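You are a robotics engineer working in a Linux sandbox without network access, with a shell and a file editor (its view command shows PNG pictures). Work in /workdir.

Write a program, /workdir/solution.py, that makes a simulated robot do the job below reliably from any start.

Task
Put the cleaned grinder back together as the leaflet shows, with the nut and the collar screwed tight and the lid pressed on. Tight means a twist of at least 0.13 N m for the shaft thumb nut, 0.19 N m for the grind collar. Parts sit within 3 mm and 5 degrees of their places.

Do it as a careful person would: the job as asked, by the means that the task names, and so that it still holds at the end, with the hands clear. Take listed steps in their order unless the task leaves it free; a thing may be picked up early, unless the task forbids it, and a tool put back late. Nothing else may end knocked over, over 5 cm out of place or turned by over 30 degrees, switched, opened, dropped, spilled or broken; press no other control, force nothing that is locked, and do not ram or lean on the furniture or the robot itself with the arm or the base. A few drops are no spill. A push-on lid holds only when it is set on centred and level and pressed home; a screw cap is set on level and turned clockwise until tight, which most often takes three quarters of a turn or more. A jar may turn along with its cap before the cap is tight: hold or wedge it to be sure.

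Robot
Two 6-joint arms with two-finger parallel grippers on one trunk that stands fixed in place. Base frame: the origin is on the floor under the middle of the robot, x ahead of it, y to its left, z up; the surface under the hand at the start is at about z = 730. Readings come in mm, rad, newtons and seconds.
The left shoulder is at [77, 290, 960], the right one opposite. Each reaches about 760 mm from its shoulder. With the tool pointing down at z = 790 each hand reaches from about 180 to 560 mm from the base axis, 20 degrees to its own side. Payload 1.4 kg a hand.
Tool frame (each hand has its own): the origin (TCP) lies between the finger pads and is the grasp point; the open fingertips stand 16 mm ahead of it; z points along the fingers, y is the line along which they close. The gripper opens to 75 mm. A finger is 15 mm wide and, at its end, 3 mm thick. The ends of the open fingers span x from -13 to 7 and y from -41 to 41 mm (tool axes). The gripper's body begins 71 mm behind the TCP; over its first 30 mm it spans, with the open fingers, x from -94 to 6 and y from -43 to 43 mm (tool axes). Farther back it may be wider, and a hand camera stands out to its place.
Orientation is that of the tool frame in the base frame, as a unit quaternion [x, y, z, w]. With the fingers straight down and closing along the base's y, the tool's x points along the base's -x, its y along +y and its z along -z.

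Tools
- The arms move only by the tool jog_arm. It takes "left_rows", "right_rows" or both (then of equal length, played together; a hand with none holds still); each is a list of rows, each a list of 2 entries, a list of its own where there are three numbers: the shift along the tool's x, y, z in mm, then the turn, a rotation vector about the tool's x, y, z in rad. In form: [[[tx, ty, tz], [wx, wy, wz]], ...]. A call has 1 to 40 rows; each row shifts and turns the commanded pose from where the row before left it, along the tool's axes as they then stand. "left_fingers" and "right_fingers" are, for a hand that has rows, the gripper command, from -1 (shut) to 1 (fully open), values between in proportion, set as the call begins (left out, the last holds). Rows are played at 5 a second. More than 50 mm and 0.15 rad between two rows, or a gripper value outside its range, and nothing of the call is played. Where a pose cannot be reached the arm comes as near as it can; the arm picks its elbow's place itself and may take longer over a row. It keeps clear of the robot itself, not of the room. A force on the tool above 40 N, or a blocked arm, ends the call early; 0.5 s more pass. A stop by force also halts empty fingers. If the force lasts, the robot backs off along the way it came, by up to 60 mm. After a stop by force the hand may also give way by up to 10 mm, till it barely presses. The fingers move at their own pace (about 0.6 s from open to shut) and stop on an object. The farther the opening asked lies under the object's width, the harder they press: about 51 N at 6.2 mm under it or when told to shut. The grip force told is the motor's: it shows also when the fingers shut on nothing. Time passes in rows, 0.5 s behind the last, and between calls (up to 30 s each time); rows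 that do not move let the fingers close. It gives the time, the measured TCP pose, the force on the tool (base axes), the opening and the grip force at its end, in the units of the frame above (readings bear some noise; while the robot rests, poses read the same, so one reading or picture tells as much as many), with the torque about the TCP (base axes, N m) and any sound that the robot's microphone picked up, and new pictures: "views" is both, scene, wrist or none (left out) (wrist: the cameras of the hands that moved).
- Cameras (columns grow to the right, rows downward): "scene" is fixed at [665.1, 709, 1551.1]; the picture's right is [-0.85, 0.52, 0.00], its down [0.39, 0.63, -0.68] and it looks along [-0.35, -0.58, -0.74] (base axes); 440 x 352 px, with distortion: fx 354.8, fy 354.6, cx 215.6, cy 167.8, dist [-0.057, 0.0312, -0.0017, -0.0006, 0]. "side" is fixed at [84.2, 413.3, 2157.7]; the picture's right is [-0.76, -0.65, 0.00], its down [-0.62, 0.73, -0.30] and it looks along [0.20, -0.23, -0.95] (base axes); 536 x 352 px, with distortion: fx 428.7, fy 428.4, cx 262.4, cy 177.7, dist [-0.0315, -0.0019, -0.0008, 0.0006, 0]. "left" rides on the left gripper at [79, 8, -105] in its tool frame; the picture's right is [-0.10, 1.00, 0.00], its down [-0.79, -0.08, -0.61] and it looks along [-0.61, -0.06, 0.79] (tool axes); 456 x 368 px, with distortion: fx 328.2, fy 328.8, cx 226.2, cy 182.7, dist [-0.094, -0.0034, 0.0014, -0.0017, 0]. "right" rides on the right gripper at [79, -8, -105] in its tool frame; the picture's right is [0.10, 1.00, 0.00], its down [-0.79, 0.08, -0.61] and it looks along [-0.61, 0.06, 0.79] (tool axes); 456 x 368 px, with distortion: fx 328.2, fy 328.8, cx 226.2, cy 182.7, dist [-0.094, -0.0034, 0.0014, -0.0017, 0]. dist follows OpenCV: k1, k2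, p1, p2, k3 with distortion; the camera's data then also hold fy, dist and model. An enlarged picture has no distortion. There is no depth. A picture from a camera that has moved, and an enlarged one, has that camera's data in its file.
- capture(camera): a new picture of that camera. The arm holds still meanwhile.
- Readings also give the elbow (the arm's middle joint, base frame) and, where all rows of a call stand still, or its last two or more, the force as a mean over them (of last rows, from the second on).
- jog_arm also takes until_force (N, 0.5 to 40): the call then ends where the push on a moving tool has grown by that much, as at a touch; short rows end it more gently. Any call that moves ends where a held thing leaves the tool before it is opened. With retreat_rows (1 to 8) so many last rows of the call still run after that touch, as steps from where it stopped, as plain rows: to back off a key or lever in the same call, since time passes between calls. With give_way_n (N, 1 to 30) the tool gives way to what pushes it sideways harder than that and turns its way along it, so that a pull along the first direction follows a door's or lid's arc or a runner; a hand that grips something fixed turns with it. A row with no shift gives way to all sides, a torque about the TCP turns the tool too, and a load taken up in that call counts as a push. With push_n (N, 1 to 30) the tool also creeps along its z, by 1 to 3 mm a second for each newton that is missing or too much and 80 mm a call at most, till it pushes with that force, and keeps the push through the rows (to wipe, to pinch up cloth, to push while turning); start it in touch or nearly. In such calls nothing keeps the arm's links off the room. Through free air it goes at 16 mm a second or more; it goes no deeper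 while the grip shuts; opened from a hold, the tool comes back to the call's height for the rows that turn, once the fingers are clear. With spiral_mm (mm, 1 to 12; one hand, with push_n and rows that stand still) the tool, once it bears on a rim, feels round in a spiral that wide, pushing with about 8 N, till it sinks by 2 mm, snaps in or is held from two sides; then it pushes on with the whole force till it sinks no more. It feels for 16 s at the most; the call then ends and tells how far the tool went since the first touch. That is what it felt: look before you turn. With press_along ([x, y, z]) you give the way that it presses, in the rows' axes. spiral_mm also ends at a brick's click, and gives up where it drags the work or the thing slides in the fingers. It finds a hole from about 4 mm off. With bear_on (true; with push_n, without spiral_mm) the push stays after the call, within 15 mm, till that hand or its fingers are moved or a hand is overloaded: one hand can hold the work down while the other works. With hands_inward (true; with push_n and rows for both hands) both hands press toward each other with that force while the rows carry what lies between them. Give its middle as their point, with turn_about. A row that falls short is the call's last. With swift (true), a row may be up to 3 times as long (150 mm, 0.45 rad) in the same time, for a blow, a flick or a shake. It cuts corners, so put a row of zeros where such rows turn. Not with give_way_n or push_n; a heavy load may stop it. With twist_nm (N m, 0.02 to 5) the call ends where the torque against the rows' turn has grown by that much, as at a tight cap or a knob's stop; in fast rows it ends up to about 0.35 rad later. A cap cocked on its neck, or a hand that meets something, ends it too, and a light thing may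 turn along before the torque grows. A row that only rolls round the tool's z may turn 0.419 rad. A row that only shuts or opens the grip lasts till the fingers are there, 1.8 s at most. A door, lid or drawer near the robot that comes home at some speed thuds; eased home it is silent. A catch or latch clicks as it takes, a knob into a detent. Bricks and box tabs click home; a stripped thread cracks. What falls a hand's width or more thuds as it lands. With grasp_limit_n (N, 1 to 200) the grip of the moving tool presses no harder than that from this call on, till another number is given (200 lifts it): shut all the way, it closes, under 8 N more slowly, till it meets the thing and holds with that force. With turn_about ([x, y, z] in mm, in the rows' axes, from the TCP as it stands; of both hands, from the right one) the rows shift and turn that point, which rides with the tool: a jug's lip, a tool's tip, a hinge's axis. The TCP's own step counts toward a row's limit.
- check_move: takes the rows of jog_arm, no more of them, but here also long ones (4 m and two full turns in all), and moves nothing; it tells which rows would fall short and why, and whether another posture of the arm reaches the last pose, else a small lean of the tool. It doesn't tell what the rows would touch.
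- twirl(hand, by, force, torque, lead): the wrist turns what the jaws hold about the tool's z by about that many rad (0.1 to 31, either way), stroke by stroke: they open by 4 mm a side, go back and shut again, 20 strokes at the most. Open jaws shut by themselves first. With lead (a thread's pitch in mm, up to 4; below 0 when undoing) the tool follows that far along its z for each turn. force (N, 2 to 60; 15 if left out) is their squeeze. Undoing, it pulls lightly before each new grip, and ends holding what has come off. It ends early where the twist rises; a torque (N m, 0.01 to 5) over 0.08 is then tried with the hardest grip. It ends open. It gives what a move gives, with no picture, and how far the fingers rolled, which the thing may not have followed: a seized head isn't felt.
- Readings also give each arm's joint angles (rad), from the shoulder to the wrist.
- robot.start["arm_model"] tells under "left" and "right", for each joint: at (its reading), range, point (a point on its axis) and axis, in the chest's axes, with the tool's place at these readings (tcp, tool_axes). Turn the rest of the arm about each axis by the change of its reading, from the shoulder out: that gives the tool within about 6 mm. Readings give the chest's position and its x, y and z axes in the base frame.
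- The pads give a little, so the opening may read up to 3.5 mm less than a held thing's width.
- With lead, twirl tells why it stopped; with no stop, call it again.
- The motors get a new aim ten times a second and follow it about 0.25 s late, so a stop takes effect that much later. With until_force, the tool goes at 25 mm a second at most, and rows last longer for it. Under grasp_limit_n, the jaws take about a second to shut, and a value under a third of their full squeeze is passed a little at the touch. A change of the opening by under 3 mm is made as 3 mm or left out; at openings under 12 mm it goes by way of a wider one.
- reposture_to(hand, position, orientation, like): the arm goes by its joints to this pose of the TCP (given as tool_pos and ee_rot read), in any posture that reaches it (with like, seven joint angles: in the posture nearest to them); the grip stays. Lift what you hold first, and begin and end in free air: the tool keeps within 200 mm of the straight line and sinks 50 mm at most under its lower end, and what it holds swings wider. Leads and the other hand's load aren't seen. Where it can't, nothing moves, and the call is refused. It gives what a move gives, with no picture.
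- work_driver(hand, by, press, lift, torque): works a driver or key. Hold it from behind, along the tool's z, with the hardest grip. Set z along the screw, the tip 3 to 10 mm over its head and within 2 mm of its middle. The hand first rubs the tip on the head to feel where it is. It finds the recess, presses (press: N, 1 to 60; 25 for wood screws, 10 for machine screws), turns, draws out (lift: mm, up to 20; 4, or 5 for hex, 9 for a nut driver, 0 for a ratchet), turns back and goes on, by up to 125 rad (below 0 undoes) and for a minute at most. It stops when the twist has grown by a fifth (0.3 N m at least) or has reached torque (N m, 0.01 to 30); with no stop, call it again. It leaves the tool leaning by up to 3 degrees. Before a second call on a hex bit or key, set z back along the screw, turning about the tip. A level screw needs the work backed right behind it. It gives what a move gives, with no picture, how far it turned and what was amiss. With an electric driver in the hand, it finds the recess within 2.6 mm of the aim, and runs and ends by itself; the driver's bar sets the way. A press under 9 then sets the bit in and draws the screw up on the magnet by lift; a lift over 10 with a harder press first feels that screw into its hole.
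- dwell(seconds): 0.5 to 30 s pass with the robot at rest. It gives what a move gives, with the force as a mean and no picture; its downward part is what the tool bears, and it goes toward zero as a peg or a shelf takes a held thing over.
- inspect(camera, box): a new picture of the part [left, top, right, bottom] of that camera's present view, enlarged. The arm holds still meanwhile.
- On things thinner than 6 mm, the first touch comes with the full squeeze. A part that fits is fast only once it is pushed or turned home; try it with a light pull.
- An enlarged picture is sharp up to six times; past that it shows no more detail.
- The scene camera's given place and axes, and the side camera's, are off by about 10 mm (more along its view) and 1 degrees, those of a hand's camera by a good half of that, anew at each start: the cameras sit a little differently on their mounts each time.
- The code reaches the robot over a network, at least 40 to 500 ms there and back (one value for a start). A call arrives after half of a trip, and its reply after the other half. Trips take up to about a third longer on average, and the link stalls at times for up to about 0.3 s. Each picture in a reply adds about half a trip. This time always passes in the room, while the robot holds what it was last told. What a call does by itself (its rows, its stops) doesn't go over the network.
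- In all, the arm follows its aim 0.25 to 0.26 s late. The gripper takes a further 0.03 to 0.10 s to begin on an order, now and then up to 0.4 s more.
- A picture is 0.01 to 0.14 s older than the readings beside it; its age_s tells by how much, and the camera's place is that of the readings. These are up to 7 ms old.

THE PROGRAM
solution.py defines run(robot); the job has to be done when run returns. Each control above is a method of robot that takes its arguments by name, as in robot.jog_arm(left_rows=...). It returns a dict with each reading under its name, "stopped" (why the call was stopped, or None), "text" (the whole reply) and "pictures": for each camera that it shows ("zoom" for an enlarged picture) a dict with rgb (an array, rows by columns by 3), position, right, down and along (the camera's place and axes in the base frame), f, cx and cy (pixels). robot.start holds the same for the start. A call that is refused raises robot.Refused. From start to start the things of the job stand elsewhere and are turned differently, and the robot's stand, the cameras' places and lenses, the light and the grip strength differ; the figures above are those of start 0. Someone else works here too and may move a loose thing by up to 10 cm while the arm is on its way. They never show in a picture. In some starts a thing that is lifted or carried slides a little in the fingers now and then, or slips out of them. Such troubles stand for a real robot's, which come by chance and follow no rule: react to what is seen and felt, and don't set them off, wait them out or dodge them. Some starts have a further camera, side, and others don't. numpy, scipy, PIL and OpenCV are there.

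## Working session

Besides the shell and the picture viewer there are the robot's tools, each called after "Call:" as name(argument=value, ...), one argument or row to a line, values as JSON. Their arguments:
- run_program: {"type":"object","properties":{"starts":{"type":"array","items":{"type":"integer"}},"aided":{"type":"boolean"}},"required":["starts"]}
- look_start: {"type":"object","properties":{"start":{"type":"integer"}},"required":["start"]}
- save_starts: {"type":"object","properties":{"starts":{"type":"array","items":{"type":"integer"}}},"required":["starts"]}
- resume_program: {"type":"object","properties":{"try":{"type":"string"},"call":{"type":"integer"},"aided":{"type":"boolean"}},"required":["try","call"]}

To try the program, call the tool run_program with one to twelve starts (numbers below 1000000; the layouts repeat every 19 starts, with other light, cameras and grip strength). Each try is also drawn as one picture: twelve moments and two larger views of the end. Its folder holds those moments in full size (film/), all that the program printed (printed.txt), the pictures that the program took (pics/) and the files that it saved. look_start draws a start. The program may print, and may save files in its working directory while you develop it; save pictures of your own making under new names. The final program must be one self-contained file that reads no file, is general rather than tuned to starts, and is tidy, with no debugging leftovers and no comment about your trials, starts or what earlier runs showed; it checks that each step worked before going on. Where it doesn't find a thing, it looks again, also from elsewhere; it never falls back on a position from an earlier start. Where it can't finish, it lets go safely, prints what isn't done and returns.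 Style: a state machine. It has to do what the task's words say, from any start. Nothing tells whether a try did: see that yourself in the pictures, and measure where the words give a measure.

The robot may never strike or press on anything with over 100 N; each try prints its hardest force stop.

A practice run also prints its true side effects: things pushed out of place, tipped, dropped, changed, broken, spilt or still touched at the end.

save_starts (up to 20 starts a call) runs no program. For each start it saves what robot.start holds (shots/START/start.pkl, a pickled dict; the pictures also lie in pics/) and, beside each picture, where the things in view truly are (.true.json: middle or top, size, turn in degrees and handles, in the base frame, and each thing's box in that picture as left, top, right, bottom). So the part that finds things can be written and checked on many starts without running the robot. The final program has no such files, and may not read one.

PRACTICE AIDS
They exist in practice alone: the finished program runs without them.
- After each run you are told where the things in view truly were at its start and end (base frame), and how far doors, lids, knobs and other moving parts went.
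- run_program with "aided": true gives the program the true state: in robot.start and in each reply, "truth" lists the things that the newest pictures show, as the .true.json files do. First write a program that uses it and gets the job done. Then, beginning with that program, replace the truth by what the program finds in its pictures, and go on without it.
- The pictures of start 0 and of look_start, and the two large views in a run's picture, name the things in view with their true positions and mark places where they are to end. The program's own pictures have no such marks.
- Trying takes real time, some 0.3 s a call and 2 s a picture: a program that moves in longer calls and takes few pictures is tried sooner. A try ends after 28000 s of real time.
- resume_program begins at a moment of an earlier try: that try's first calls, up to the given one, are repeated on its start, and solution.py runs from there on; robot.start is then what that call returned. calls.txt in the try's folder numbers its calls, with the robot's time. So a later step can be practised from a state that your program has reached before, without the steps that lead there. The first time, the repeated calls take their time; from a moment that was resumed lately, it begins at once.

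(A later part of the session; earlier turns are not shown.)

View /workdir/tmp/a.png

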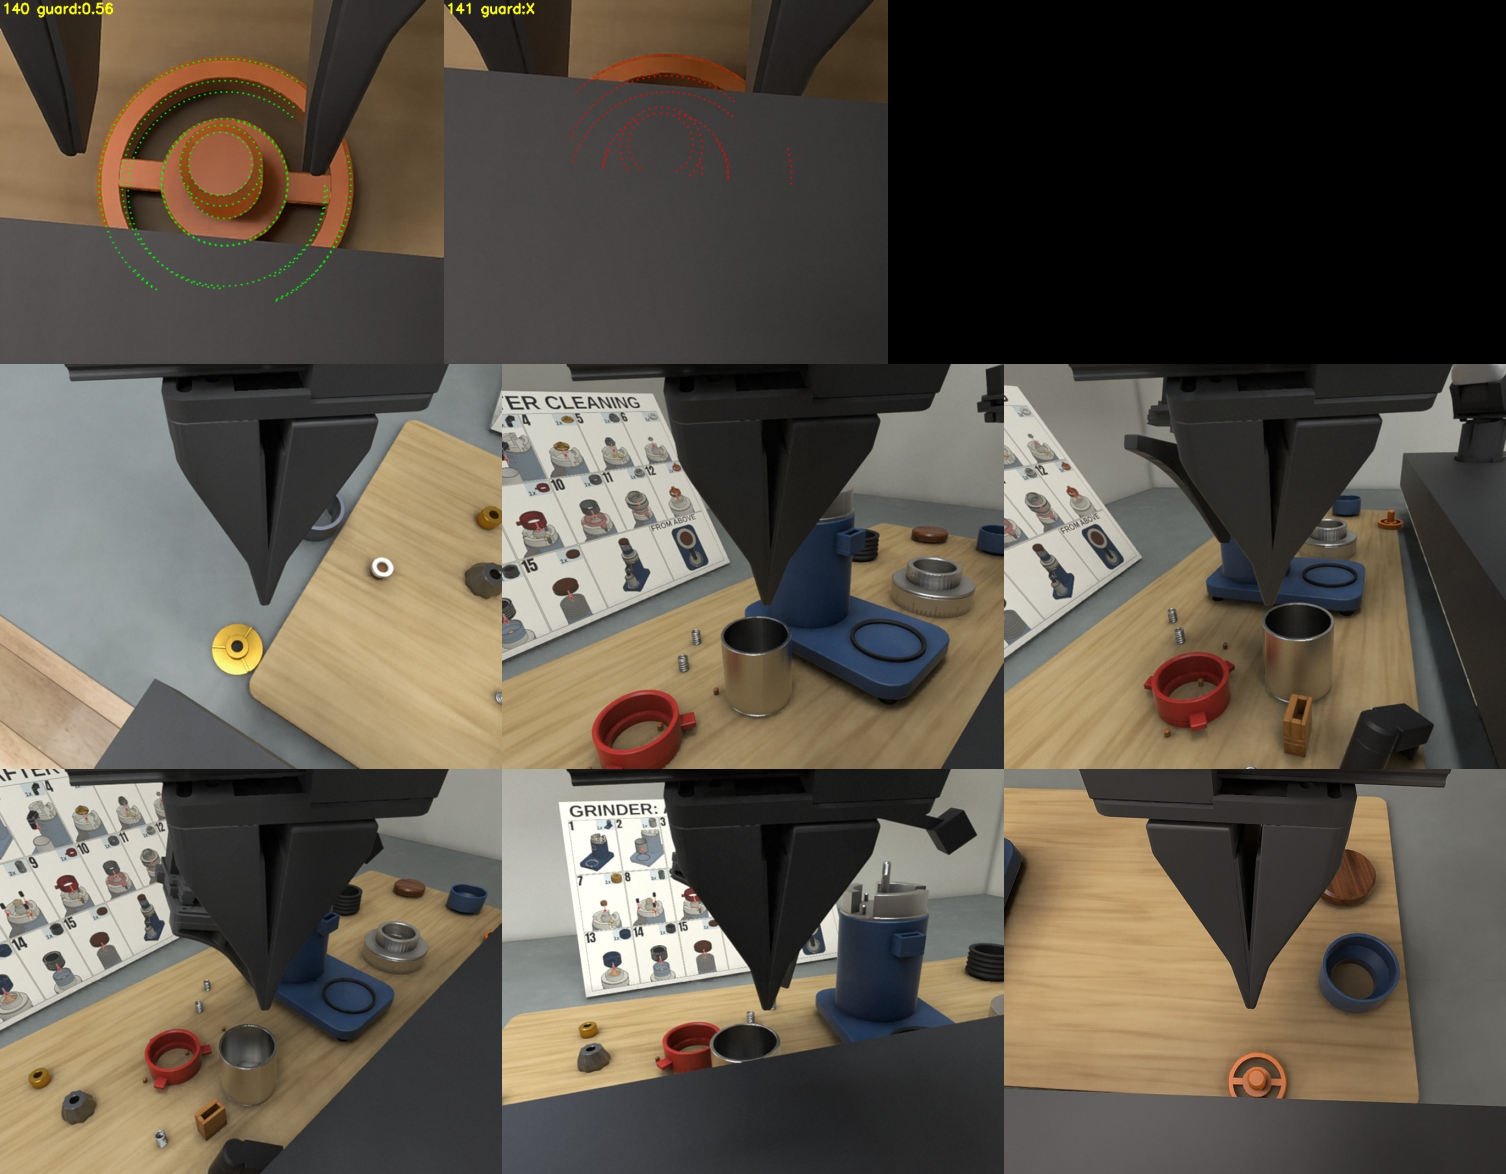

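```bash
cd /workdir; wc -l src/*.py; cat dev/build.sh; cat dev/x.py; cat dev/e_job.py; cat src/l_job.py
```

```text
   175 src/a_geom.py
   203 src/b_shape.py
   200 src/c_models.py
   245 src/d_vision.py
   130 src/e_belief.py
   292 src/f_arm.py
    91 src/g_room.py
   217 src/h_bench.py
   257 src/i_plan.py
   226 src/i_skills.py
   159 src/j_fasten.py
   392 src/k_find.py
   174 src/l_job.py
  2761 total
#!/bin/bash
# usage: build.sh [dev files...]  -> solution.py
cd /workdir; cat src/*.py > solution.py
for f in "$@"; do cat dev/$f.py >> solution.py; done
python3 -m py_compile solution.py && wc -l solution.py
LIMIT = 6000
STOP_AFTER = None
SAVE_SEARCH = True

LIMIT = 5400
STOP_AFTER = None; SAVE_SEARCH = False
traced(Finder, 'locate', lambda s, f, t, kind, *a: '%s %.2f shown %.1f at %s %.1fs' % (kind, f.merit, f.shown, f.place, t))
traced(Finder, 'peer', lambda s, v, t, place, *a: '%s %s %s' % (place, v and v.arm.side, stamp()))
traced(Fitter, 'misfit', lambda s, r, t, part: '%.2f true %s' % (r, true_rel(s, part.kind)))
traced(Fitter, 'confirm', lambda s, r, t, *a: '%s' % r)
ALL = {}
_pan = Bench.panorama
def pan(self, arm):
    v = _pan(self, arm); DBG['pan'] = DBG.get('pan', 0) + 1; os.makedirs('pan', exist_ok=True)
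    cv2.imwrite('pan/%02d.jpg' % DBG['pan'], v.rgb[::-1, ::-1, ::-1], [1, 92])
    return v
Bench.panorama = pan
def true_rel(b, kind):
    T = DBG['truth'] or []
    for t in T:
        if t['name'] == NAMES['body']: DBG['tb'] = t
    tb = DBG.get('tb')
    if not tb: return ''
    R = spin(z=(tb['yaw'] - 90) * DEG)[:3, :3] if tb['tilt'] < 1 else b.body.frame[:3, :3]; S = SHAPES[kind]
    return [(np.round((np.array(t['centre']) - tb['centre']) @ R + (38.7, 0, 87 - (S.low[2] + S.high[2]) / 2), 1).tolist(), t['tilt']) for t in T if t['name'] == NAMES[kind] and norm(np.subtract(t['centre'], tb['centre'])[:2]) < 90]
def dump(b, path):
    try:
        with open(path, 'wb') as h: Pk(h).dump(b)
    except Exception as e: print('DUMP FAILED', e)
def staged(name):
    f = getattr(Job, name)
    def g(self):
        print('== %s %s %s' % (name, self.part and self.part.kind, stamp()))
        if name == 'choose':
            dump(self, 'cp_%02d.pkl' % len(self.done))
            print('CHECKPOINT', len(self.done), 'call', DBG['calls'] + DBG.get('base', 0))
            if STOP_AFTER is not None and len(self.done) >= STOP_AFTER: return None
        if name == 'search' and not self.part and SAVE_SEARCH:
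            dump(self, 'search.pkl')
        if name in ('give_up', 'finish'): say(name, len(self.done), stamp())
        return f(self)
    setattr(Job, name, g)
for name in 'look_over search choose fetch lay_aside seat check tighten press_lid recover give_up finish'.split(): staged(name)
_meet = Job.meet
def meet(self, setback, state):
    say('! %s: %s %s' % (self.part and self.part.kind, str(setback)[:90], stamp())); print(''.join(traceback.format_tb(setback.__traceback__)[2:][-3:])[:700])
    DBG['sb'] = DBG.get('sb', 0) + 1
    if DBG['sb'] < 25:
        dump(self, 'sb_%02d.pkl' % DBG['sb'])
    print('SETBACK', DBG['sb'], 'call', DBG['calls'] + DBG.get('base', 0))
    return _meet(self, setback, state)
traced(Arm, 'objection', lambda s, r, t, path: '%s %s' % (s.side, r[:120]) if r else None)
traced(Bench, 'go', lambda s, r, t, arm, *a: '%s %s %.1fs' % (arm.side, r, t) if t > 3 or not r else None)
Job.meet = meet
def work(robot): Job(robot).run()


# ---------------------------------------------------------------- the state machine

class Job(Finder):
    """The state machine.  Each state is a method that does one step and returns the next state."""

    PATIENCE = 14
    LID_FORCE = 30.0

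    def __init__(self, robot):
        super().__init__(robot)
        self.done, self.direct, self.misplaced, self.troubles = [], False, False, 0

    def run(self):
        state = self.decide
        while state:
            try:
                state = state()
            except (Setback, self.robot.Refused, np.linalg.LinAlgError) as setback:
                state = self.meet(setback, state)

    def meet(self, setback, state):
        """A step did not work out: note what follows from that."""
        print(f"Setback: {setback}.")
        self.troubles += 1
        if isinstance(setback, Lost):
            self.lose(setback.thing)
        if state == self.seat and self.body not in self.missing:
            self.direct = False
        if state == self.fetch:
            self.misplaced = False
        for arm in self.arms:
            if arm.errand is not None:
                arm.spoilt.append(arm.errand)
            arm.errand = None
        return self.recover if self.troubles <= self.PATIENCE else self.give_up

    def decide(self):
        """Choose the next state from how things stand."""
        if self.troubles > self.PATIENCE:
            return self.give_up
        if not self.parts:
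            return self.look_over
        if self.missing:
            return self.search
        if not self.part:
            return self.choose
        if self.part.holder in self.arms:
            return self.seat if self.direct else self.lay_aside
        return self.check if self.part.holder is self.body and not self.misplaced else self.fetch

    def look_over(self):
        self.survey()
        return self.decide

    def search(self):
        self.gather()
        return self.decide

    def choose(self):
        """Go on to the leaflet's next part."""
        left = [part for part in self.parts if part not in self.done]
        if not left:
            return self.finish
        self.part, self.troubles = min(left, key=lambda part: list(RECIPES).index(part.kind)), 0
        for arm in self.arms:
            arm.spoilt = []
        return self.decide

    def fetch(self):
        """Take the part: to its seat if a grasp leads there well, else to a better place on the board."""
        part = self.part
        onward = self.families(part, self.to_seat(part))
        grasp, self.direct = self.plan_grasp(part, part.frame, self.arms, onward), True
        if not grasp or grasp.cost > 6:
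            aside = self.families(part, self.to_board(part))
            detour = self.plan_grasp(part, part.frame, self.arms, aside)
            if detour and (not grasp or detour.cost + 1.5 < grasp.cost):
                grasp, onward, self.direct = detour, aside, False
        if not grasp:
            raise Setback(f"no way to take the {part.kind}") if part.holder else Lost(part)
        self.take(part, grasp, onward)
        self.misplaced = False
        return self.decide

    def lay_aside(self):
        self.troubles += 1
        self.set_down(self.part.holder, self.to_board(self.part))
        return self.decide

    def seat(self):
        part, arm, recipe = self.part, self.part.holder, RECIPES[self.part.kind]
        seat = self.insert(arm, part)
        height = self.offset(part, seat)[0][2] if recipe.rest else 0
        self.let_go(arm, self.body, self.body.frame[:3, 2], max(35, recipe.guide + 15))
        self.expect(part, seat @ shift(z=height))
        return self.decide

    def expect(self, part, local):
        """A part should now lie on the grinder in about this pose."""
        recipe = RECIPES[part.kind]
        part.put(self.body.frame @ local @ twist(recipe.droop), (1, 1, 3, 0.04, 0.04, 1 if recipe.turns == 24 else 0.05), self.body)

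    def check(self):
        """See whether the part sits in its place; a doubt gets a second opinion from other sides."""
        part = self.part
        found = self.confirm(part, 2)
        if found and self.misfit(part) > 1:
            part.loosen((1.5, 1.5, 3, 0.06, 0.06, 0.1), level_axes(part.shape, np.eye(4)))
            found = self.confirm(part, 2, True)
        if found is False:
            raise Lost(part)
        if self.misfit(part) > 1:
            self.misplaced = True
            raise Setback(f"the {part.kind} is not in its place")
        return self.tighten if part.kind in THREADS else self.press_lid if part.kind == "lid" else self.tick

    def tighten(self):
        self.screw(self.part)
        return self.tick

    def press_lid(self):
        self.press(self.part, self.LID_FORCE)
        return self.tick

    def tick(self):
        print(f"The {self.part.kind} is in its place.")
        self.done.append(self.part)
        self.part = None
        return self.decide

    def recover(self):
        """See what the hands still hold, and bring them out into free air."""
        for arm in self.arms:
            arm.jog([arm.aim] * 3)
            if arm.load and arm.gap < 0.5 * arm.width:
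                self.note_fall(arm)
            if self.room(arm, alone=True).clearance(arm.q, arm.gap, arm.load_balls()) < 8:
                if not arm.load:
                    arm.grip(max(arm.gap + 6, 13))
                on_body = self.part and norm((self.body.frame[:3, 3] - arm.frame[:3, 3])[:2]) < 100
                self.leave(arm, self.body.frame[:3, 2] if on_body else way_out(arm.frame), 45)
        return self.decide

    def note_fall(self, arm):
        """A part has left the fingers: over its seat it may have fallen in."""
        part, arm.load = arm.load, None
        part.hand_over(None, [1] * 6)
        seat = self.nearest_seat(part)
        if norm(self.offset(part, seat)[0][:2]) < 8:
            self.expect(part, seat @ shift(z=RECIPES[part.kind].rest))
        else:
            self.lose(part)

    def give_up(self):
        """Lay down what is held, get clear, and tell what is left."""
        for arm in self.arms:
            with contextlib.suppress(Setback, self.robot.Refused):
                if arm.load:
                    self.set_down(arm, self.to_board(arm.load))
        left = [part.kind for part in self.parts if part not in self.done] or ["everything"]
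        print("Not done: " + ", ".join(sorted(left, key=[*RECIPES, "everything"].index)) + ".")
        return self.finish

    def finish(self):
        for arm in self.arms * 2:
            with contextlib.suppress(Setback, self.robot.Refused):
                self.park(arm)
        return None


def run(robot):
    Job(robot).run()
```

```bash
cd /workdir; cat src/i_plan.py
```

```text
# ---------------------------------------------------------------- how parts are held, and where they go

def across(width, *heights, cost=0.0, nose=0.0):
    """Grips across a round part: cost, the frame between the pads, width, and how far ahead on the pads it lies."""
    return [(cost + 0.5 * k, shift(z=height), width, nose) for k, height in enumerate(heights)]


def by_wall(radius, width, *heights, cost=0.0):
    return [(cost + 0.5 * k, shift(y=side * radius, z=height), width, 0) for k, height in enumerate(heights) for side in (1, -1)]


CHUTE_GRIPS = ([(0.5 * k, shift(-14, 0, z) @ spin(z=turn), 21.5, 0) for k, z in enumerate((33, 36)) for turn in (0, math.pi)] +
               [(1.0, shift(-22, 0, 32.85) @ spin(x=turn), 13.7, 0) for turn in (TURN / 4, -TURN / 4)] +
               [(1.0, shift(z=z) @ spin(z=k * TURN / 24), 22, 0) for z in (6, 14, 32) for k in range(24)])
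CHUTE_UPS = [(0.39, 0, 0.92), (1, 0, 0), (0, 1, 0), (0, -1, 0), (0, 0, -1)]


@dataclass
class Recipe:
    """Where a part belongs, in the grinder body's frame, and how it gets there.

    It is guided over the last `guide` millimetres and may be let go `drop` above the place where it comes to rest,
    which is `rest` over its seat if it has a thread.  It fits in so many `turns`, and may lie tilted by `lies` degrees.
    Left to itself in its seat, it shifts and turns by `droop`.
    """

    seat: tuple
    guide: float
    grips: list
    drop: float = 1.0
    rest: float = 0.0
    force: float = 200
    turns: int = 24
    lies: tuple = (90, 180)
    pitch: float = 15 * DEG
    room: float = 0.7
    droop: tuple = (0, 0, 0, 0, 0, 0)

    @property
    def width(self):
        return self.grips[0][2]


# In the leaflet's order.
RECIPES = {
    "cup": Recipe((89.9, 0, 24), 3, across(53, 48, 52) + by_wall(24.4, 4.2, 53, cost=1) + across(53, 29, 8, cost=2), force=25),
    "chute": Recipe((85.6, 0, 89.7), 14, CHUTE_GRIPS, turns=1, droop=(-1.2, 0, -2, 0, 4 * DEG, 0)),
    "sweeper": Recipe((0, 0, 130), 44, across(17.2, 9.6, 10.4, 11.2) + across(39.6, 1.2, cost=3), 15, lies=(180,)),
    "cone": Recipe((0, 0, 142), 32, across(30, 6, 8, 10, 3), 10, lies=(106, 180)),
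    "spacer": Recipe((0, 0, 159), 15, across(16, 2.5, 4, 5), 6, lies=(90,)),
    "nut": Recipe((0, 0, 163), 11, across(18, 6, 8), rest=7.2, lies=(90,)),
    "spring": Recipe((35, 0, 130), 9.2, across(9, 13.5, nose=3) + across(9, 13.5, cost=0.5) + across(9, 10, 7, cost=2),
                     5.6, force=20, lies=(90,), pitch=35 * DEG, room=1.2),
    "carrier": Recipe((0, 0, 136.1), 13.9, across(58, 20, 21.5) + across(58, 12, 4, cost=2), 4, turns=3),
    "ring": Recipe((0, 0, 143.1), 17.1, across(47, 17.5, 19) + across(47, 11, 4, cost=2), 7),
    "collar": Recipe((0, 0, 142.2), 7.8, across(57, 36, 40) + by_wall(41.6, 4.8, 5, cost=2), rest=4.4),
    "guard": Recipe((0, 0, 168.4), 18.8, across(12.4, 22, 26) + across(43, 5, cost=2), 8, lies=(129, 90)),
    "hopper": Recipe((0, 0, 179.2), 8, across(57, 26, 30) + across(57, 14, cost=2) + across(44, 3.5, cost=2)),
    "bellows": Recipe((0, 0, 209.2), 6, by_wall(24.3, 7.4, 33.5) + by_wall(22.8, 4.4, 2, cost=2), force=20),
    "lid": Recipe((0, 0, 240.2), 7, across(57, 12.5, 14) + across(44, 3.5, cost=2)),
}


def ups_of(kind):
    """Which of its own directions may point up when a part lies on a level top; the most upright first."""
    return CHUTE_UPS if kind == "chute" else [(math.sin(a * DEG), 0, math.cos(a * DEG)) for a in (0, *RECIPES[kind].lies)]


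def sole(shape):
    """A shape's edge points, lowered so that they reach down as far as it does."""
    return shape.points - UP * (shape.points[:, 2].min() - shape.low[2])


def lowered(shape, frame, level):
    """The pose, raised or lowered, in which a shape touches a level."""
    return shift(z=level - apply(frame, sole(shape))[:, 2].min()) @ frame


def way_out(frame):
    """The direction nearest to straight up in which open fingers leave what is between them."""
    return unit(UP - frame[2, 1] * frame[:3, 1])


class Holds:
    """All the ways to hold a kind of part.  Those that differ only by a turn that is all the same are one family."""

    def __init__(self, kind):
        self.shape, recipe = SHAPES[kind], RECIPES[kind]
        yaws, pitches = range(1 if kind == "chute" else 24), np.arange(-180, 180, 5) * DEG
        rows = [(cost, spin(z=k * TURN / 24) @ grip, width, spin(y=math.pi - pitch) @ shift(*-PAD) @ shift(x=-nose),
                 (k - k % (24 // recipe.turns)) * len(pitches))
                for cost, grip, width, nose in recipe.grips for k in yaws for pitch in pitches]
        self.costs, self.grips, self.widths, hands, back = map(np.array, zip(*rows))
        self.locals, self.families = self.grips @ hands, np.arange(len(rows)) - back

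    @functools.lru_cache(None)
    def closes(self, i):
        """Whether the pads are the first of the hand to meet the part."""
        balls = moved(self.locals[i], hand_balls(round(self.widths[i] + 1)))
        return (self.shape.distance(balls[:, :3], 40) - balls[:, 3]).min() > -1.3


holds_of = functools.lru_cache(None)(Holds)


@dataclass
class Grasp:
    """A way to take a part: the frame between the pads and the hand's pose, both in the part's frame."""

    arm: Arm
    grip: np.ndarray
    local: np.ndarray
    width: float
    opening: float
    cost: float


class Planner(Bench):
    """Choosing grasps with what comes after them in mind.

    A destination is a function of an arm, its pose in the part's frame and the part's width there.
    It gives the cost of getting the part there and how to do so, or None.
    """

    HOVER = 45.0
    DETOUR = 15.0

    def seats(self, part):
        """The poses, in the body's frame, in which a part is in its place."""
        recipe = RECIPES[part.kind]
        places = [recipe.seat]
        if part.kind == "spring":
            places = [apply(spin(z=slot), recipe.seat) for slot in SLOTS]
            others = [thing.local[:3, 3] for thing in self.things if thing.holder is self.body and thing is not part]
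            places = [place for place in places if all(norm(place - other) > 10 for other in others)]
        first = SLOTS[0] if part.kind == "carrier" else 0
        return np.array([shift(*place) @ spin(z=first + k * TURN / recipe.turns)
                         for place in places for k in range(recipe.turns)])

    def to_seat(self, part, strict=True):
        """The destination of a part in its place: it gives cost, seat and height of letting go."""
        recipe, seats, body = RECIPES[part.kind], self.seats(part), self.body.frame
        rooms = {arm: self.room(arm, [part], alone=True) for arm in self.arms}
        drops = recipe.rest + np.linspace(0, recipe.drop, 4)
        rises = np.array([shift(z=height) for height in np.r_[drops, drops[-1] + 4, drops[-1] + 9, recipe.guide + 4]])
        top = shift(z=recipe.guide + 5 + Arm.RUN_UP)

        def destination(arm, local, width):
            costs = arm.strain(body @ seats @ top @ local, recipe.pitch, 0.07 if strict else 0.025)
            order = np.argsort(costs)[:np.isfinite(costs).sum()]
            if not len(order):
                return None
            spaces = rooms[arm].spaces(body @ seats[order, None] @ rises @ local, hand_balls(round(width + 5)), 4)
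            spaces = np.minimum.accumulate(spaces.reshape(len(order), -1)[:, ::-1], axis=1)[:, :-5:-1]
            totals = (costs[order, None] + 0.15 * (4 - spaces) + 1.5 * np.maximum(0, recipe.room + 1 - spaces)
                      + 0.05 * (drops - drops[0]))
            totals[spaces < recipe.room - (0 if strict else 1.5)] = np.inf
            for i in np.argsort(totals.min(axis=1)):
                k, seat = totals[i].argmin(), seats[order[i]]
                if totals[i, k] < np.inf and min(rooms[arm].at(body @ seat @ rise @ local, width + 5, cap=4, slack=0.02)
                                                 for rise in (rises[k], top)) > min(spaces[i, k], 3) - 0.1:
                    return totals[i, k], seat, drops[k]
            return None

        return destination

    def free_spots(self, part):
        """Some free places on the board, each with a cost."""
        places = apply(self.board.frame, np.mgrid[-115:116:23, -375:376:25, :1].reshape(3, -1).T)
        free = [thing.shape.distance(apply(inverse(thing.frame), places + 6 * UP), 150)
                for thing in self.things if thing not in (part, self.board)]
        free = np.min(free + [cdist(places, apply(self.board.frame, [POST, *PEGS])).min(axis=1)], axis=0)
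        free -= (part.shape.high - part.shape.low).max() / 2
        costs = np.where(free > 15, np.maximum(0, 70 - free) / 30 + np.linalg.norm(places[:, :2] - (400, 0), axis=1) / 400, np.inf)
        spots = []
        while len(spots) < 10 and costs.min() < np.inf:
            spots.append((costs.min(), places[costs.argmin()]))
            costs[np.linalg.norm(places - spots[-1][1], axis=1) < 85] = np.inf
        return spots

    def to_board(self, part):
        """The destination of a part that is set down for a better grasp: it gives cost and pose.

        If none leads to its seat from there, the most upright pose is taken.
        """
        shape, is_round, seated = part.shape, part.kind != "chute", self.families(part, self.to_seat(part))
        ups = ups_of(part.kind)
        ups = ups + [(-x, y, z) for x, y, z in ups if is_round and x > 0.1]
        bases = [lowered(shape, pose(swing(up, UP)) @ shift(*-(shape.low + shape.high) / 2), 0) for up in ups]
        rows = [(cost + 0.7 * (1 - base[2, 2]), shift(*place) @ spin(z=k * TURN / 24) @ base, k * (base[2, 2] > 0.99))
                for cost, place in self.free_spots(part) for base in bases for k in range(24)]
        if not rows:
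            return lambda *_: None
        costs, frames, back = map(np.array, zip(*rows))
        rooms = {arm: self.room(arm, [part], alone=True) for arm in self.arms}

        @functools.lru_cache(None)
        def further(i):
            grasp = self.plan_grasp(part, frames[i], self.arms, seated)
            return grasp.cost if grasp else self.DETOUR + 4 * (1 - frames[i, 2, 2]) + 2 * abs(frames[i, 2, 1])

        def destination(arm, local, width):
            roll = spin(z=is_round * (TURN / 4 - heading(local[:3, 1])))
            goals, balls, best = frames @ roll @ local, hand_balls(round(width + 8)), None
            totals = costs + arm.strain(goals, RECIPES[part.kind].pitch)
            totals[(goals[:, 2, :3] @ balls[:, :3].T + goals[:, 2, 3:] - balls[:, 3]).min(axis=1) < BOARD + 0.3] = np.inf
            for i in np.argsort(totals)[:np.isfinite(totals).sum()]:
                if best and totals[i] + 2 > best[0]:
                    break
                total = totals[i] + further(i - back[i])
                if (not best or total < best[0]) and min(rooms[arm].at(shift(z=z) @ goals[i], width + 8) for z in (6, 45)) > 5:
                    best = total, frames[i] @ roll
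            return best

        return destination

    def families(self, part, destination):
        """A function that tells, and remembers, the cost of a destination for an arm and a family of holds."""
        holds = holds_of(part.kind)

        @functools.lru_cache(None)
        def onward(arm, i):
            way = holds.closes(i) and destination(arm, holds.locals[i], holds.widths[i])
            return way[0] if way else np.inf

        return onward

    def permitted(self, room, goal):
        """Near its stand the robot itself is asked whether the hand may come down to a pose."""
        path = room.arm.line(goal, way_out(goal), (self.HOVER, 20, -2))
        return min(map(room.from_robot, path)) > 22 or "robot's body" not in room.arm.objection(path)

    def plan_grasp(self, part, frame, arms, onward):
        """The best way for one of these arms to take a part that has this pose; None if there is none."""
        holds, best = holds_of(part.kind), None
        rooms = [self.room(arm, [part], [(part.shape, frame)], True) for arm in arms]
        costs = holds.costs + np.array([arm.strain(frame @ holds.locals, RECIPES[part.kind].pitch) for arm in arms])
        for k, i in zip(*np.unravel_index(np.argsort(costs, None)[:np.isfinite(costs).sum()], costs.shape)):
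            if best and costs[k, i] > best.cost - 0.7:
                break
            cost = costs[k, i] + onward(arms[k], holds.families[i])
            if cost >= (best.cost if best else np.inf):
                continue
            goal = frame @ holds.locals[i]
            way = [shift(*(height * way_out(goal))) @ goal for height in (0, 8, 18, 30, self.HOVER + 5)]
            for extra, spare in ((0, 14), (0.5, 8)):
                opening = min(75, holds.widths[i] + spare)
                space = rooms[k].spaces(way, hand_balls(round(opening)), 4).min()
                total = cost + extra + 0.25 * (4 - space)
                if (space > 0.5 and (not best or total < best.cost)
                        and min(rooms[k].at(end, opening, slack=0.03) for end in way[::4]) > 0.5 and self.permitted(rooms[k], goal)):
                    best = Grasp(arms[k], holds.grips[i], holds.locals[i], holds.widths[i], opening, total)
                if space > 1.5 or space < -6:
                    break
        return best
```

```bash
cd /workdir; cat src/i_skills.py
```

```text
# ---------------------------------------------------------------- taking, seating and setting down parts

class Lost(Setback):
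    """A thing is not where it was."""

    def __init__(self, thing):
        super().__init__(f"the {thing.kind} is not where it was")
        self.thing = thing


def level_axes(shape, frame):
    """The room's axes at the middle of a shape, in the shape's own frame."""
    return pose(frame[:3, :3].T, (shape.low + shape.high) / 2)


def depth_in(part, hand, way):
    """How far a part stands out over the pads of a hand with this pose, in a direction."""
    return (apply(part.frame, part.shape.points) @ way).max() - apply(hand, PAD) @ way


class Fitter(Planner):
    """The hands' skills."""

    MARKS = ("collar", "hopper", "bellows")

    def look_for(self, arm, part):
        """Make sure of a part that a hand is about to take, if its camera can see it."""
        if self.in_sight(arm, part) and self.sight(arm, [part])[0] is False:
            raise Lost(part)

    def take(self, part, grasp, onward):
        """Pick a part up, planning the grasp anew as it is seen better.  Returns the arm that holds it."""
        for look in range(3):
            arm, goal = grasp.arm, part.frame @ grasp.local
            hover = shift(*(self.HOVER * way_out(goal))) @ goal
            distance, angle = gap_between(arm.frame, hover)
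            if look and distance < 12 and angle < 0.1:
                break
            self.travel(arm, hover, grasp.opening)
            self.look_for(arm, part)
            grasp = self.plan_grasp(part, part.frame, [arm], onward) if look < 2 else grasp
            if not grasp:
                raise Setback(f"the {part.kind} cannot be taken as planned")
        goal = part.frame @ grasp.local
        way, rise = way_out(goal), 30
        clear = depth_in(part, goal, way) + 11
        arm.settle(shift(*(min(clear, self.HOVER) * way)) @ goal, (max(grasp.opening - 10, 0), grasp.opening), 1.6)
        if grasp.width < 25:
            self.look_for(arm, part)
        arm.settle(part.frame @ grasp.local, (grasp.opening, grasp.width + 5), 1.0 + 0.02 * grasp.width)
        arm.grip(0, RECIPES[part.kind].force)
        if abs(arm.gap - grasp.width + 1) > min(4, 0.6 * grasp.width):
            raise Setback(f"the fingers missed the {part.kind}") if part.holder else Lost(part)
        if part.holder is self.body:
            way, rise = self.body.frame[:3, 2], RECIPES[part.kind].guide + 8
        self.hold(arm, part, grasp)
        arm.slide(rise * way)
        return arm

    def hold(self, arm, part, grasp):
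        """The fingers have shut on a part: it has come to their middle and lies along the pads."""
        arm.load, arm.width = part, arm.gap
        centre, line = grasp.grip[:3, 3], grasp.grip[:3, 2]
        unsure = angle_between(part.frame[:3, 2], UP) > 0.1 or grasp.width < 8
        part.hand_over(arm, (0.4, 0.4, 0.3, 0.03, 0.03, 0.06) * np.array(3 if unsure else 1), centre)
        closing = np.r_[part.local[1, :3], 0, 0, 0]
        self.belief.rewrite(part.span, np.eye(len(self.belief.mean))[part.span], 9 * np.outer(closing, closing))
        lines = [line, grasp.grip[:3, 0]] if centre[0] and part.kind == "chute" else [line]
        jacobian = [closing[:3] @ adjoint(shift(*-centre))[:3], *(np.r_[0, 0, 0, np.cross(line, closing[:3])] for line in lines)]
        miss = np.r_[-apply(part.local, centre)[1], -np.dot(lines, closing[:3])]
        self.belief.constrain(jacobian @ part.jacobian_from(arm), miss, [0.2 + 0.6 * unsure] + [0.02] * len(lines))

    def see_held(self, arm, look):
        """Look at a held part; it is sought more widely if it has slid in the fingers."""
        part, local = arm.load, arm.load.local
        pads = inverse(local) @ shift(*PAD)
        for spread in ((2.5, 0.4, 2.5, 0.05, 0.2, 0.05), (4, 0.6, 4, 0.12, 0.35, 0.12), None):
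            if look() is not False:
                return
            if spread:
                part.loosen(spread, pads)
        part.put(arm.frame @ local, (1, 0.5, 1, 0.03, 0.05, 0.03), arm, pads)
        raise Setback(f"the {part.kind} is not in the fingers as it was")

    def post_watcher(self, arm, part):
        """Bring the other hand's camera where it sees a held part from the side.  Returns that arm, or None."""
        watcher, middle = self.other(arm), part.middle
        points = apply(part.frame, probes(part.shape)[::3, :3])

        def merit(eye):
            angle = angle_between(eye - middle, arm.camera.frame[:3, 3] - middle)
            return min(1, 1.25 * self.showing(points, eye, part, [arm])) ** 1.5 * min(1, math.sin(angle) / 0.75)

        local = apply(inverse(watcher.camera.frame), middle)
        if (150 < local[2] < 340 and angle_between(local, (0, -0.2, 1)) < 0.25 and merit(watcher.camera.frame[:3, 3]) > 0.7
                and self.room(watcher).from_robot(watcher.q) > 30):
            return watcher
        frame = self.viewpoint(watcher, middle, (250, 300, 350), merit, (25, 35, 12, 45), 45)
        return watcher if frame is not None and self.go(watcher, frame, 75) else None

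    def compare(self, arm, part):
        """Look at a part and the grinder in one picture.  Returns the part's fit, False or None."""
        marks = [thing for thing in self.things if thing.holder is self.body and thing is not part and thing.kind in self.MARKS]
        things = [self.body, *sorted(marks, key=lambda thing: thing.local[2, 3])[-2:], part]
        seat = RECIPES[part.kind].seat
        seat = apply(self.body.frame, seat if part.kind in ("cup", "chute") else (0, 0, seat[2] - 8 if marks else 135))
        around = seat + 42 * np.array([(1, 0, 0), (-1, 0, 0), (0, 1, 0), (0, -1, 0), (0, 0, -0.4)])
        points = np.vstack([apply(part.frame, part.shape.points), around])
        *known, found = self.sight(arm, things, points, 3)
        if False in known and not any(known):
            slant = angle_between(self.body.frame[:3, 2], UP)
            self.body.loosen((8, 8, 0.3 + 20 * slant, 0.002 + slant / 5, 0.002 + slant / 5, 0.15), (25, 0, 0))
            if not any(self.sight(arm, things[:-1])):
                raise Lost(self.body)
            found = self.sight(arm, things, points, 3)[-1]
        return found

    def offset(self, part, seat):
        """A part's place relative to a seat, and its tilt."""
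        relative = inverse(self.body.frame @ seat) @ part.frame
        return relative[:3, 3], angle_between(relative[:3, 2], UP)

    def insert(self, arm, part):
        """Bring a held part down into its place, or onto its thread.  Returns the seat."""
        recipe, clear = RECIPES[part.kind], RECIPES[part.kind].guide + 3
        way = self.body.frame[:3, 2]

        def goal():
            return self.body.frame @ seat @ inverse(part.local)

        for look in range(3):
            best = self.to_seat(part, False)(arm, inverse(part.local), arm.gap + 1)
            if not best:
                raise Setback(f"the {part.kind} cannot be seated as it is held")
            _, seat, drop = best
            hover = shift(*((clear + arm.RUN_UP) * way)) @ goal()
            distance, angle = gap_between(arm.frame, hover)
            if look and distance < 12 and angle < 0.1:
                break
            self.travel(arm, hover)
            self.see_held(arm, lambda: self.compare(arm, part))
        watcher = self.post_watcher(arm, part)

        def look():
            fits = [self.compare(camera, part) for camera in (arm, watcher) if camera]
            return any(fits) or (False if False in fits else None)

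        def height():
            return self.offset(part, seat)[0][2]

        def astray():
            return norm(self.offset(part, seat)[0][:2])

        for attempt in range(5):
            arm.line_up(goal, way, clear, 0.8, lambda: self.see_held(arm, look))
            for level in sorted({max(recipe.guide - 3.5, drop - 1), max(recipe.guide - 8, drop - 1), drop - 1})[::-1]:
                if height() > level:
                    arm.advance(shift(*(level * way)) @ goal(), 2 if level > recipe.guide - 9 else 4)
                for _ in range(2):
                    if height() > max(level + 1.2, drop + 0.8) and astray() < 5:
                        arm.wiggle(shift(*((height() - 1) * way)) @ goal(), 1.8 + 0.4 * attempt, -1.5 * way)
                if height() > level + 3 or astray() > 5:
                    break
            part.loosen((0.5, 0.5, 1, 0.04, 0.04, 0.03), apply(inverse(part.local), PAD))
            look()
            if height() < recipe.rest + recipe.drop + 1.5 and astray() < 2.8:
                return seat
            arm.slide(max(clear + 4 - height(), 5) * way, 5)
        raise Setback(f"the {part.kind} does not go in")

    def let_go(self, arm, holder, way, rise):
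        """Open the fingers and leave; the part stays with a holder, or in the room."""
        part = arm.load
        arm.follow([arm.q])
        arm.grip(max(arm.gap + 6, 13))
        arm.load = None
        part.hand_over(holder, (1, 1, 1, 0.03, 0.03, 0.05))
        self.leave(arm, way, max(rise, depth_in(part, arm.frame, way) + 22))

    def set_down(self, arm, destination):
        """Lay a held part on a free place of the board."""
        part = arm.load
        for look in range(3):
            best = destination(arm, inverse(part.local), arm.gap + 1)
            if not best:
                raise Setback(f"no place to set the {part.kind} down")
            frame, before = best[1], part.local
            self.travel(arm, shift(z=8 + arm.RUN_UP) @ frame @ inverse(part.local))
            with contextlib.suppress(Setback):
                self.see_held(arm, lambda: self.sight(arm, [part])[0])
            if gap_between(before, part.local)[1] < 0.15:
                break
        goal = lowered(part.shape, frame @ inverse(before) @ part.local, BOARD) @ inverse(part.local)
        arm.glide(shift(z=8) @ goal, UP, 0)
        arm.advance(shift(z=-1) @ goal)
        self.let_go(arm, None, UP, 35)
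        frame = shift(*(part.middle - apply(frame, (part.shape.low + part.shape.high) / 2)) * (1, 1, 0)) @ frame
        loose = 0.005 if frame[2, 2] > 0.99 else 0.08
        part.put(frame, (4, 4, 0.3 + 20 * loose, loose, loose, 0.15), None, level_axes(part.shape, frame))

    def confirm(self, part, enough, afresh=False):
        """Look at a part on the grinder till enough cameras have found it.  Tells whether any has; None if none sees it."""
        fits = []
        for moving, arm in itertools.product((afresh, True), self.arms):
            if sum(map(bool, fits)) >= (1 if moving and not afresh else enough):
                break
            if self.face(arm, part) if moving else self.in_sight(arm, part):
                fits.append(self.compare(arm, part))
                if fits[-1] is False and fits.count(False) == 2 and not any(fits):
                    part.loosen((3, 3, 8, 0.2, 0.2, 0.2), level_axes(part.shape, np.eye(4)))
        return any(fits) or (False if False in fits else None)

    def nearest_seat(self, part):
        local = inverse(self.body.frame) @ part.frame
        return min(self.seats(part), key=lambda seat: np.dot(gap_between(seat, local), (1, 20)))

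    def misfit(self, part):
        """How far a part on the grinder is from its place, as a share of what is allowed."""
        recipe = RECIPES[part.kind]
        seat = self.nearest_seat(part) @ twist(recipe.droop)
        place, tilt = self.offset(part, seat)
        turn = gap_between(seat, part.local)[1] if recipe.turns < 24 else tilt
        leeway = 5 * DEG + 1.2 / (part.shape.high - part.shape.low).max()
        return max(norm(place[:2]) / 2.8, -place[2] / 3, (place[2] - recipe.rest) / 2.5, turn / leeway)
```

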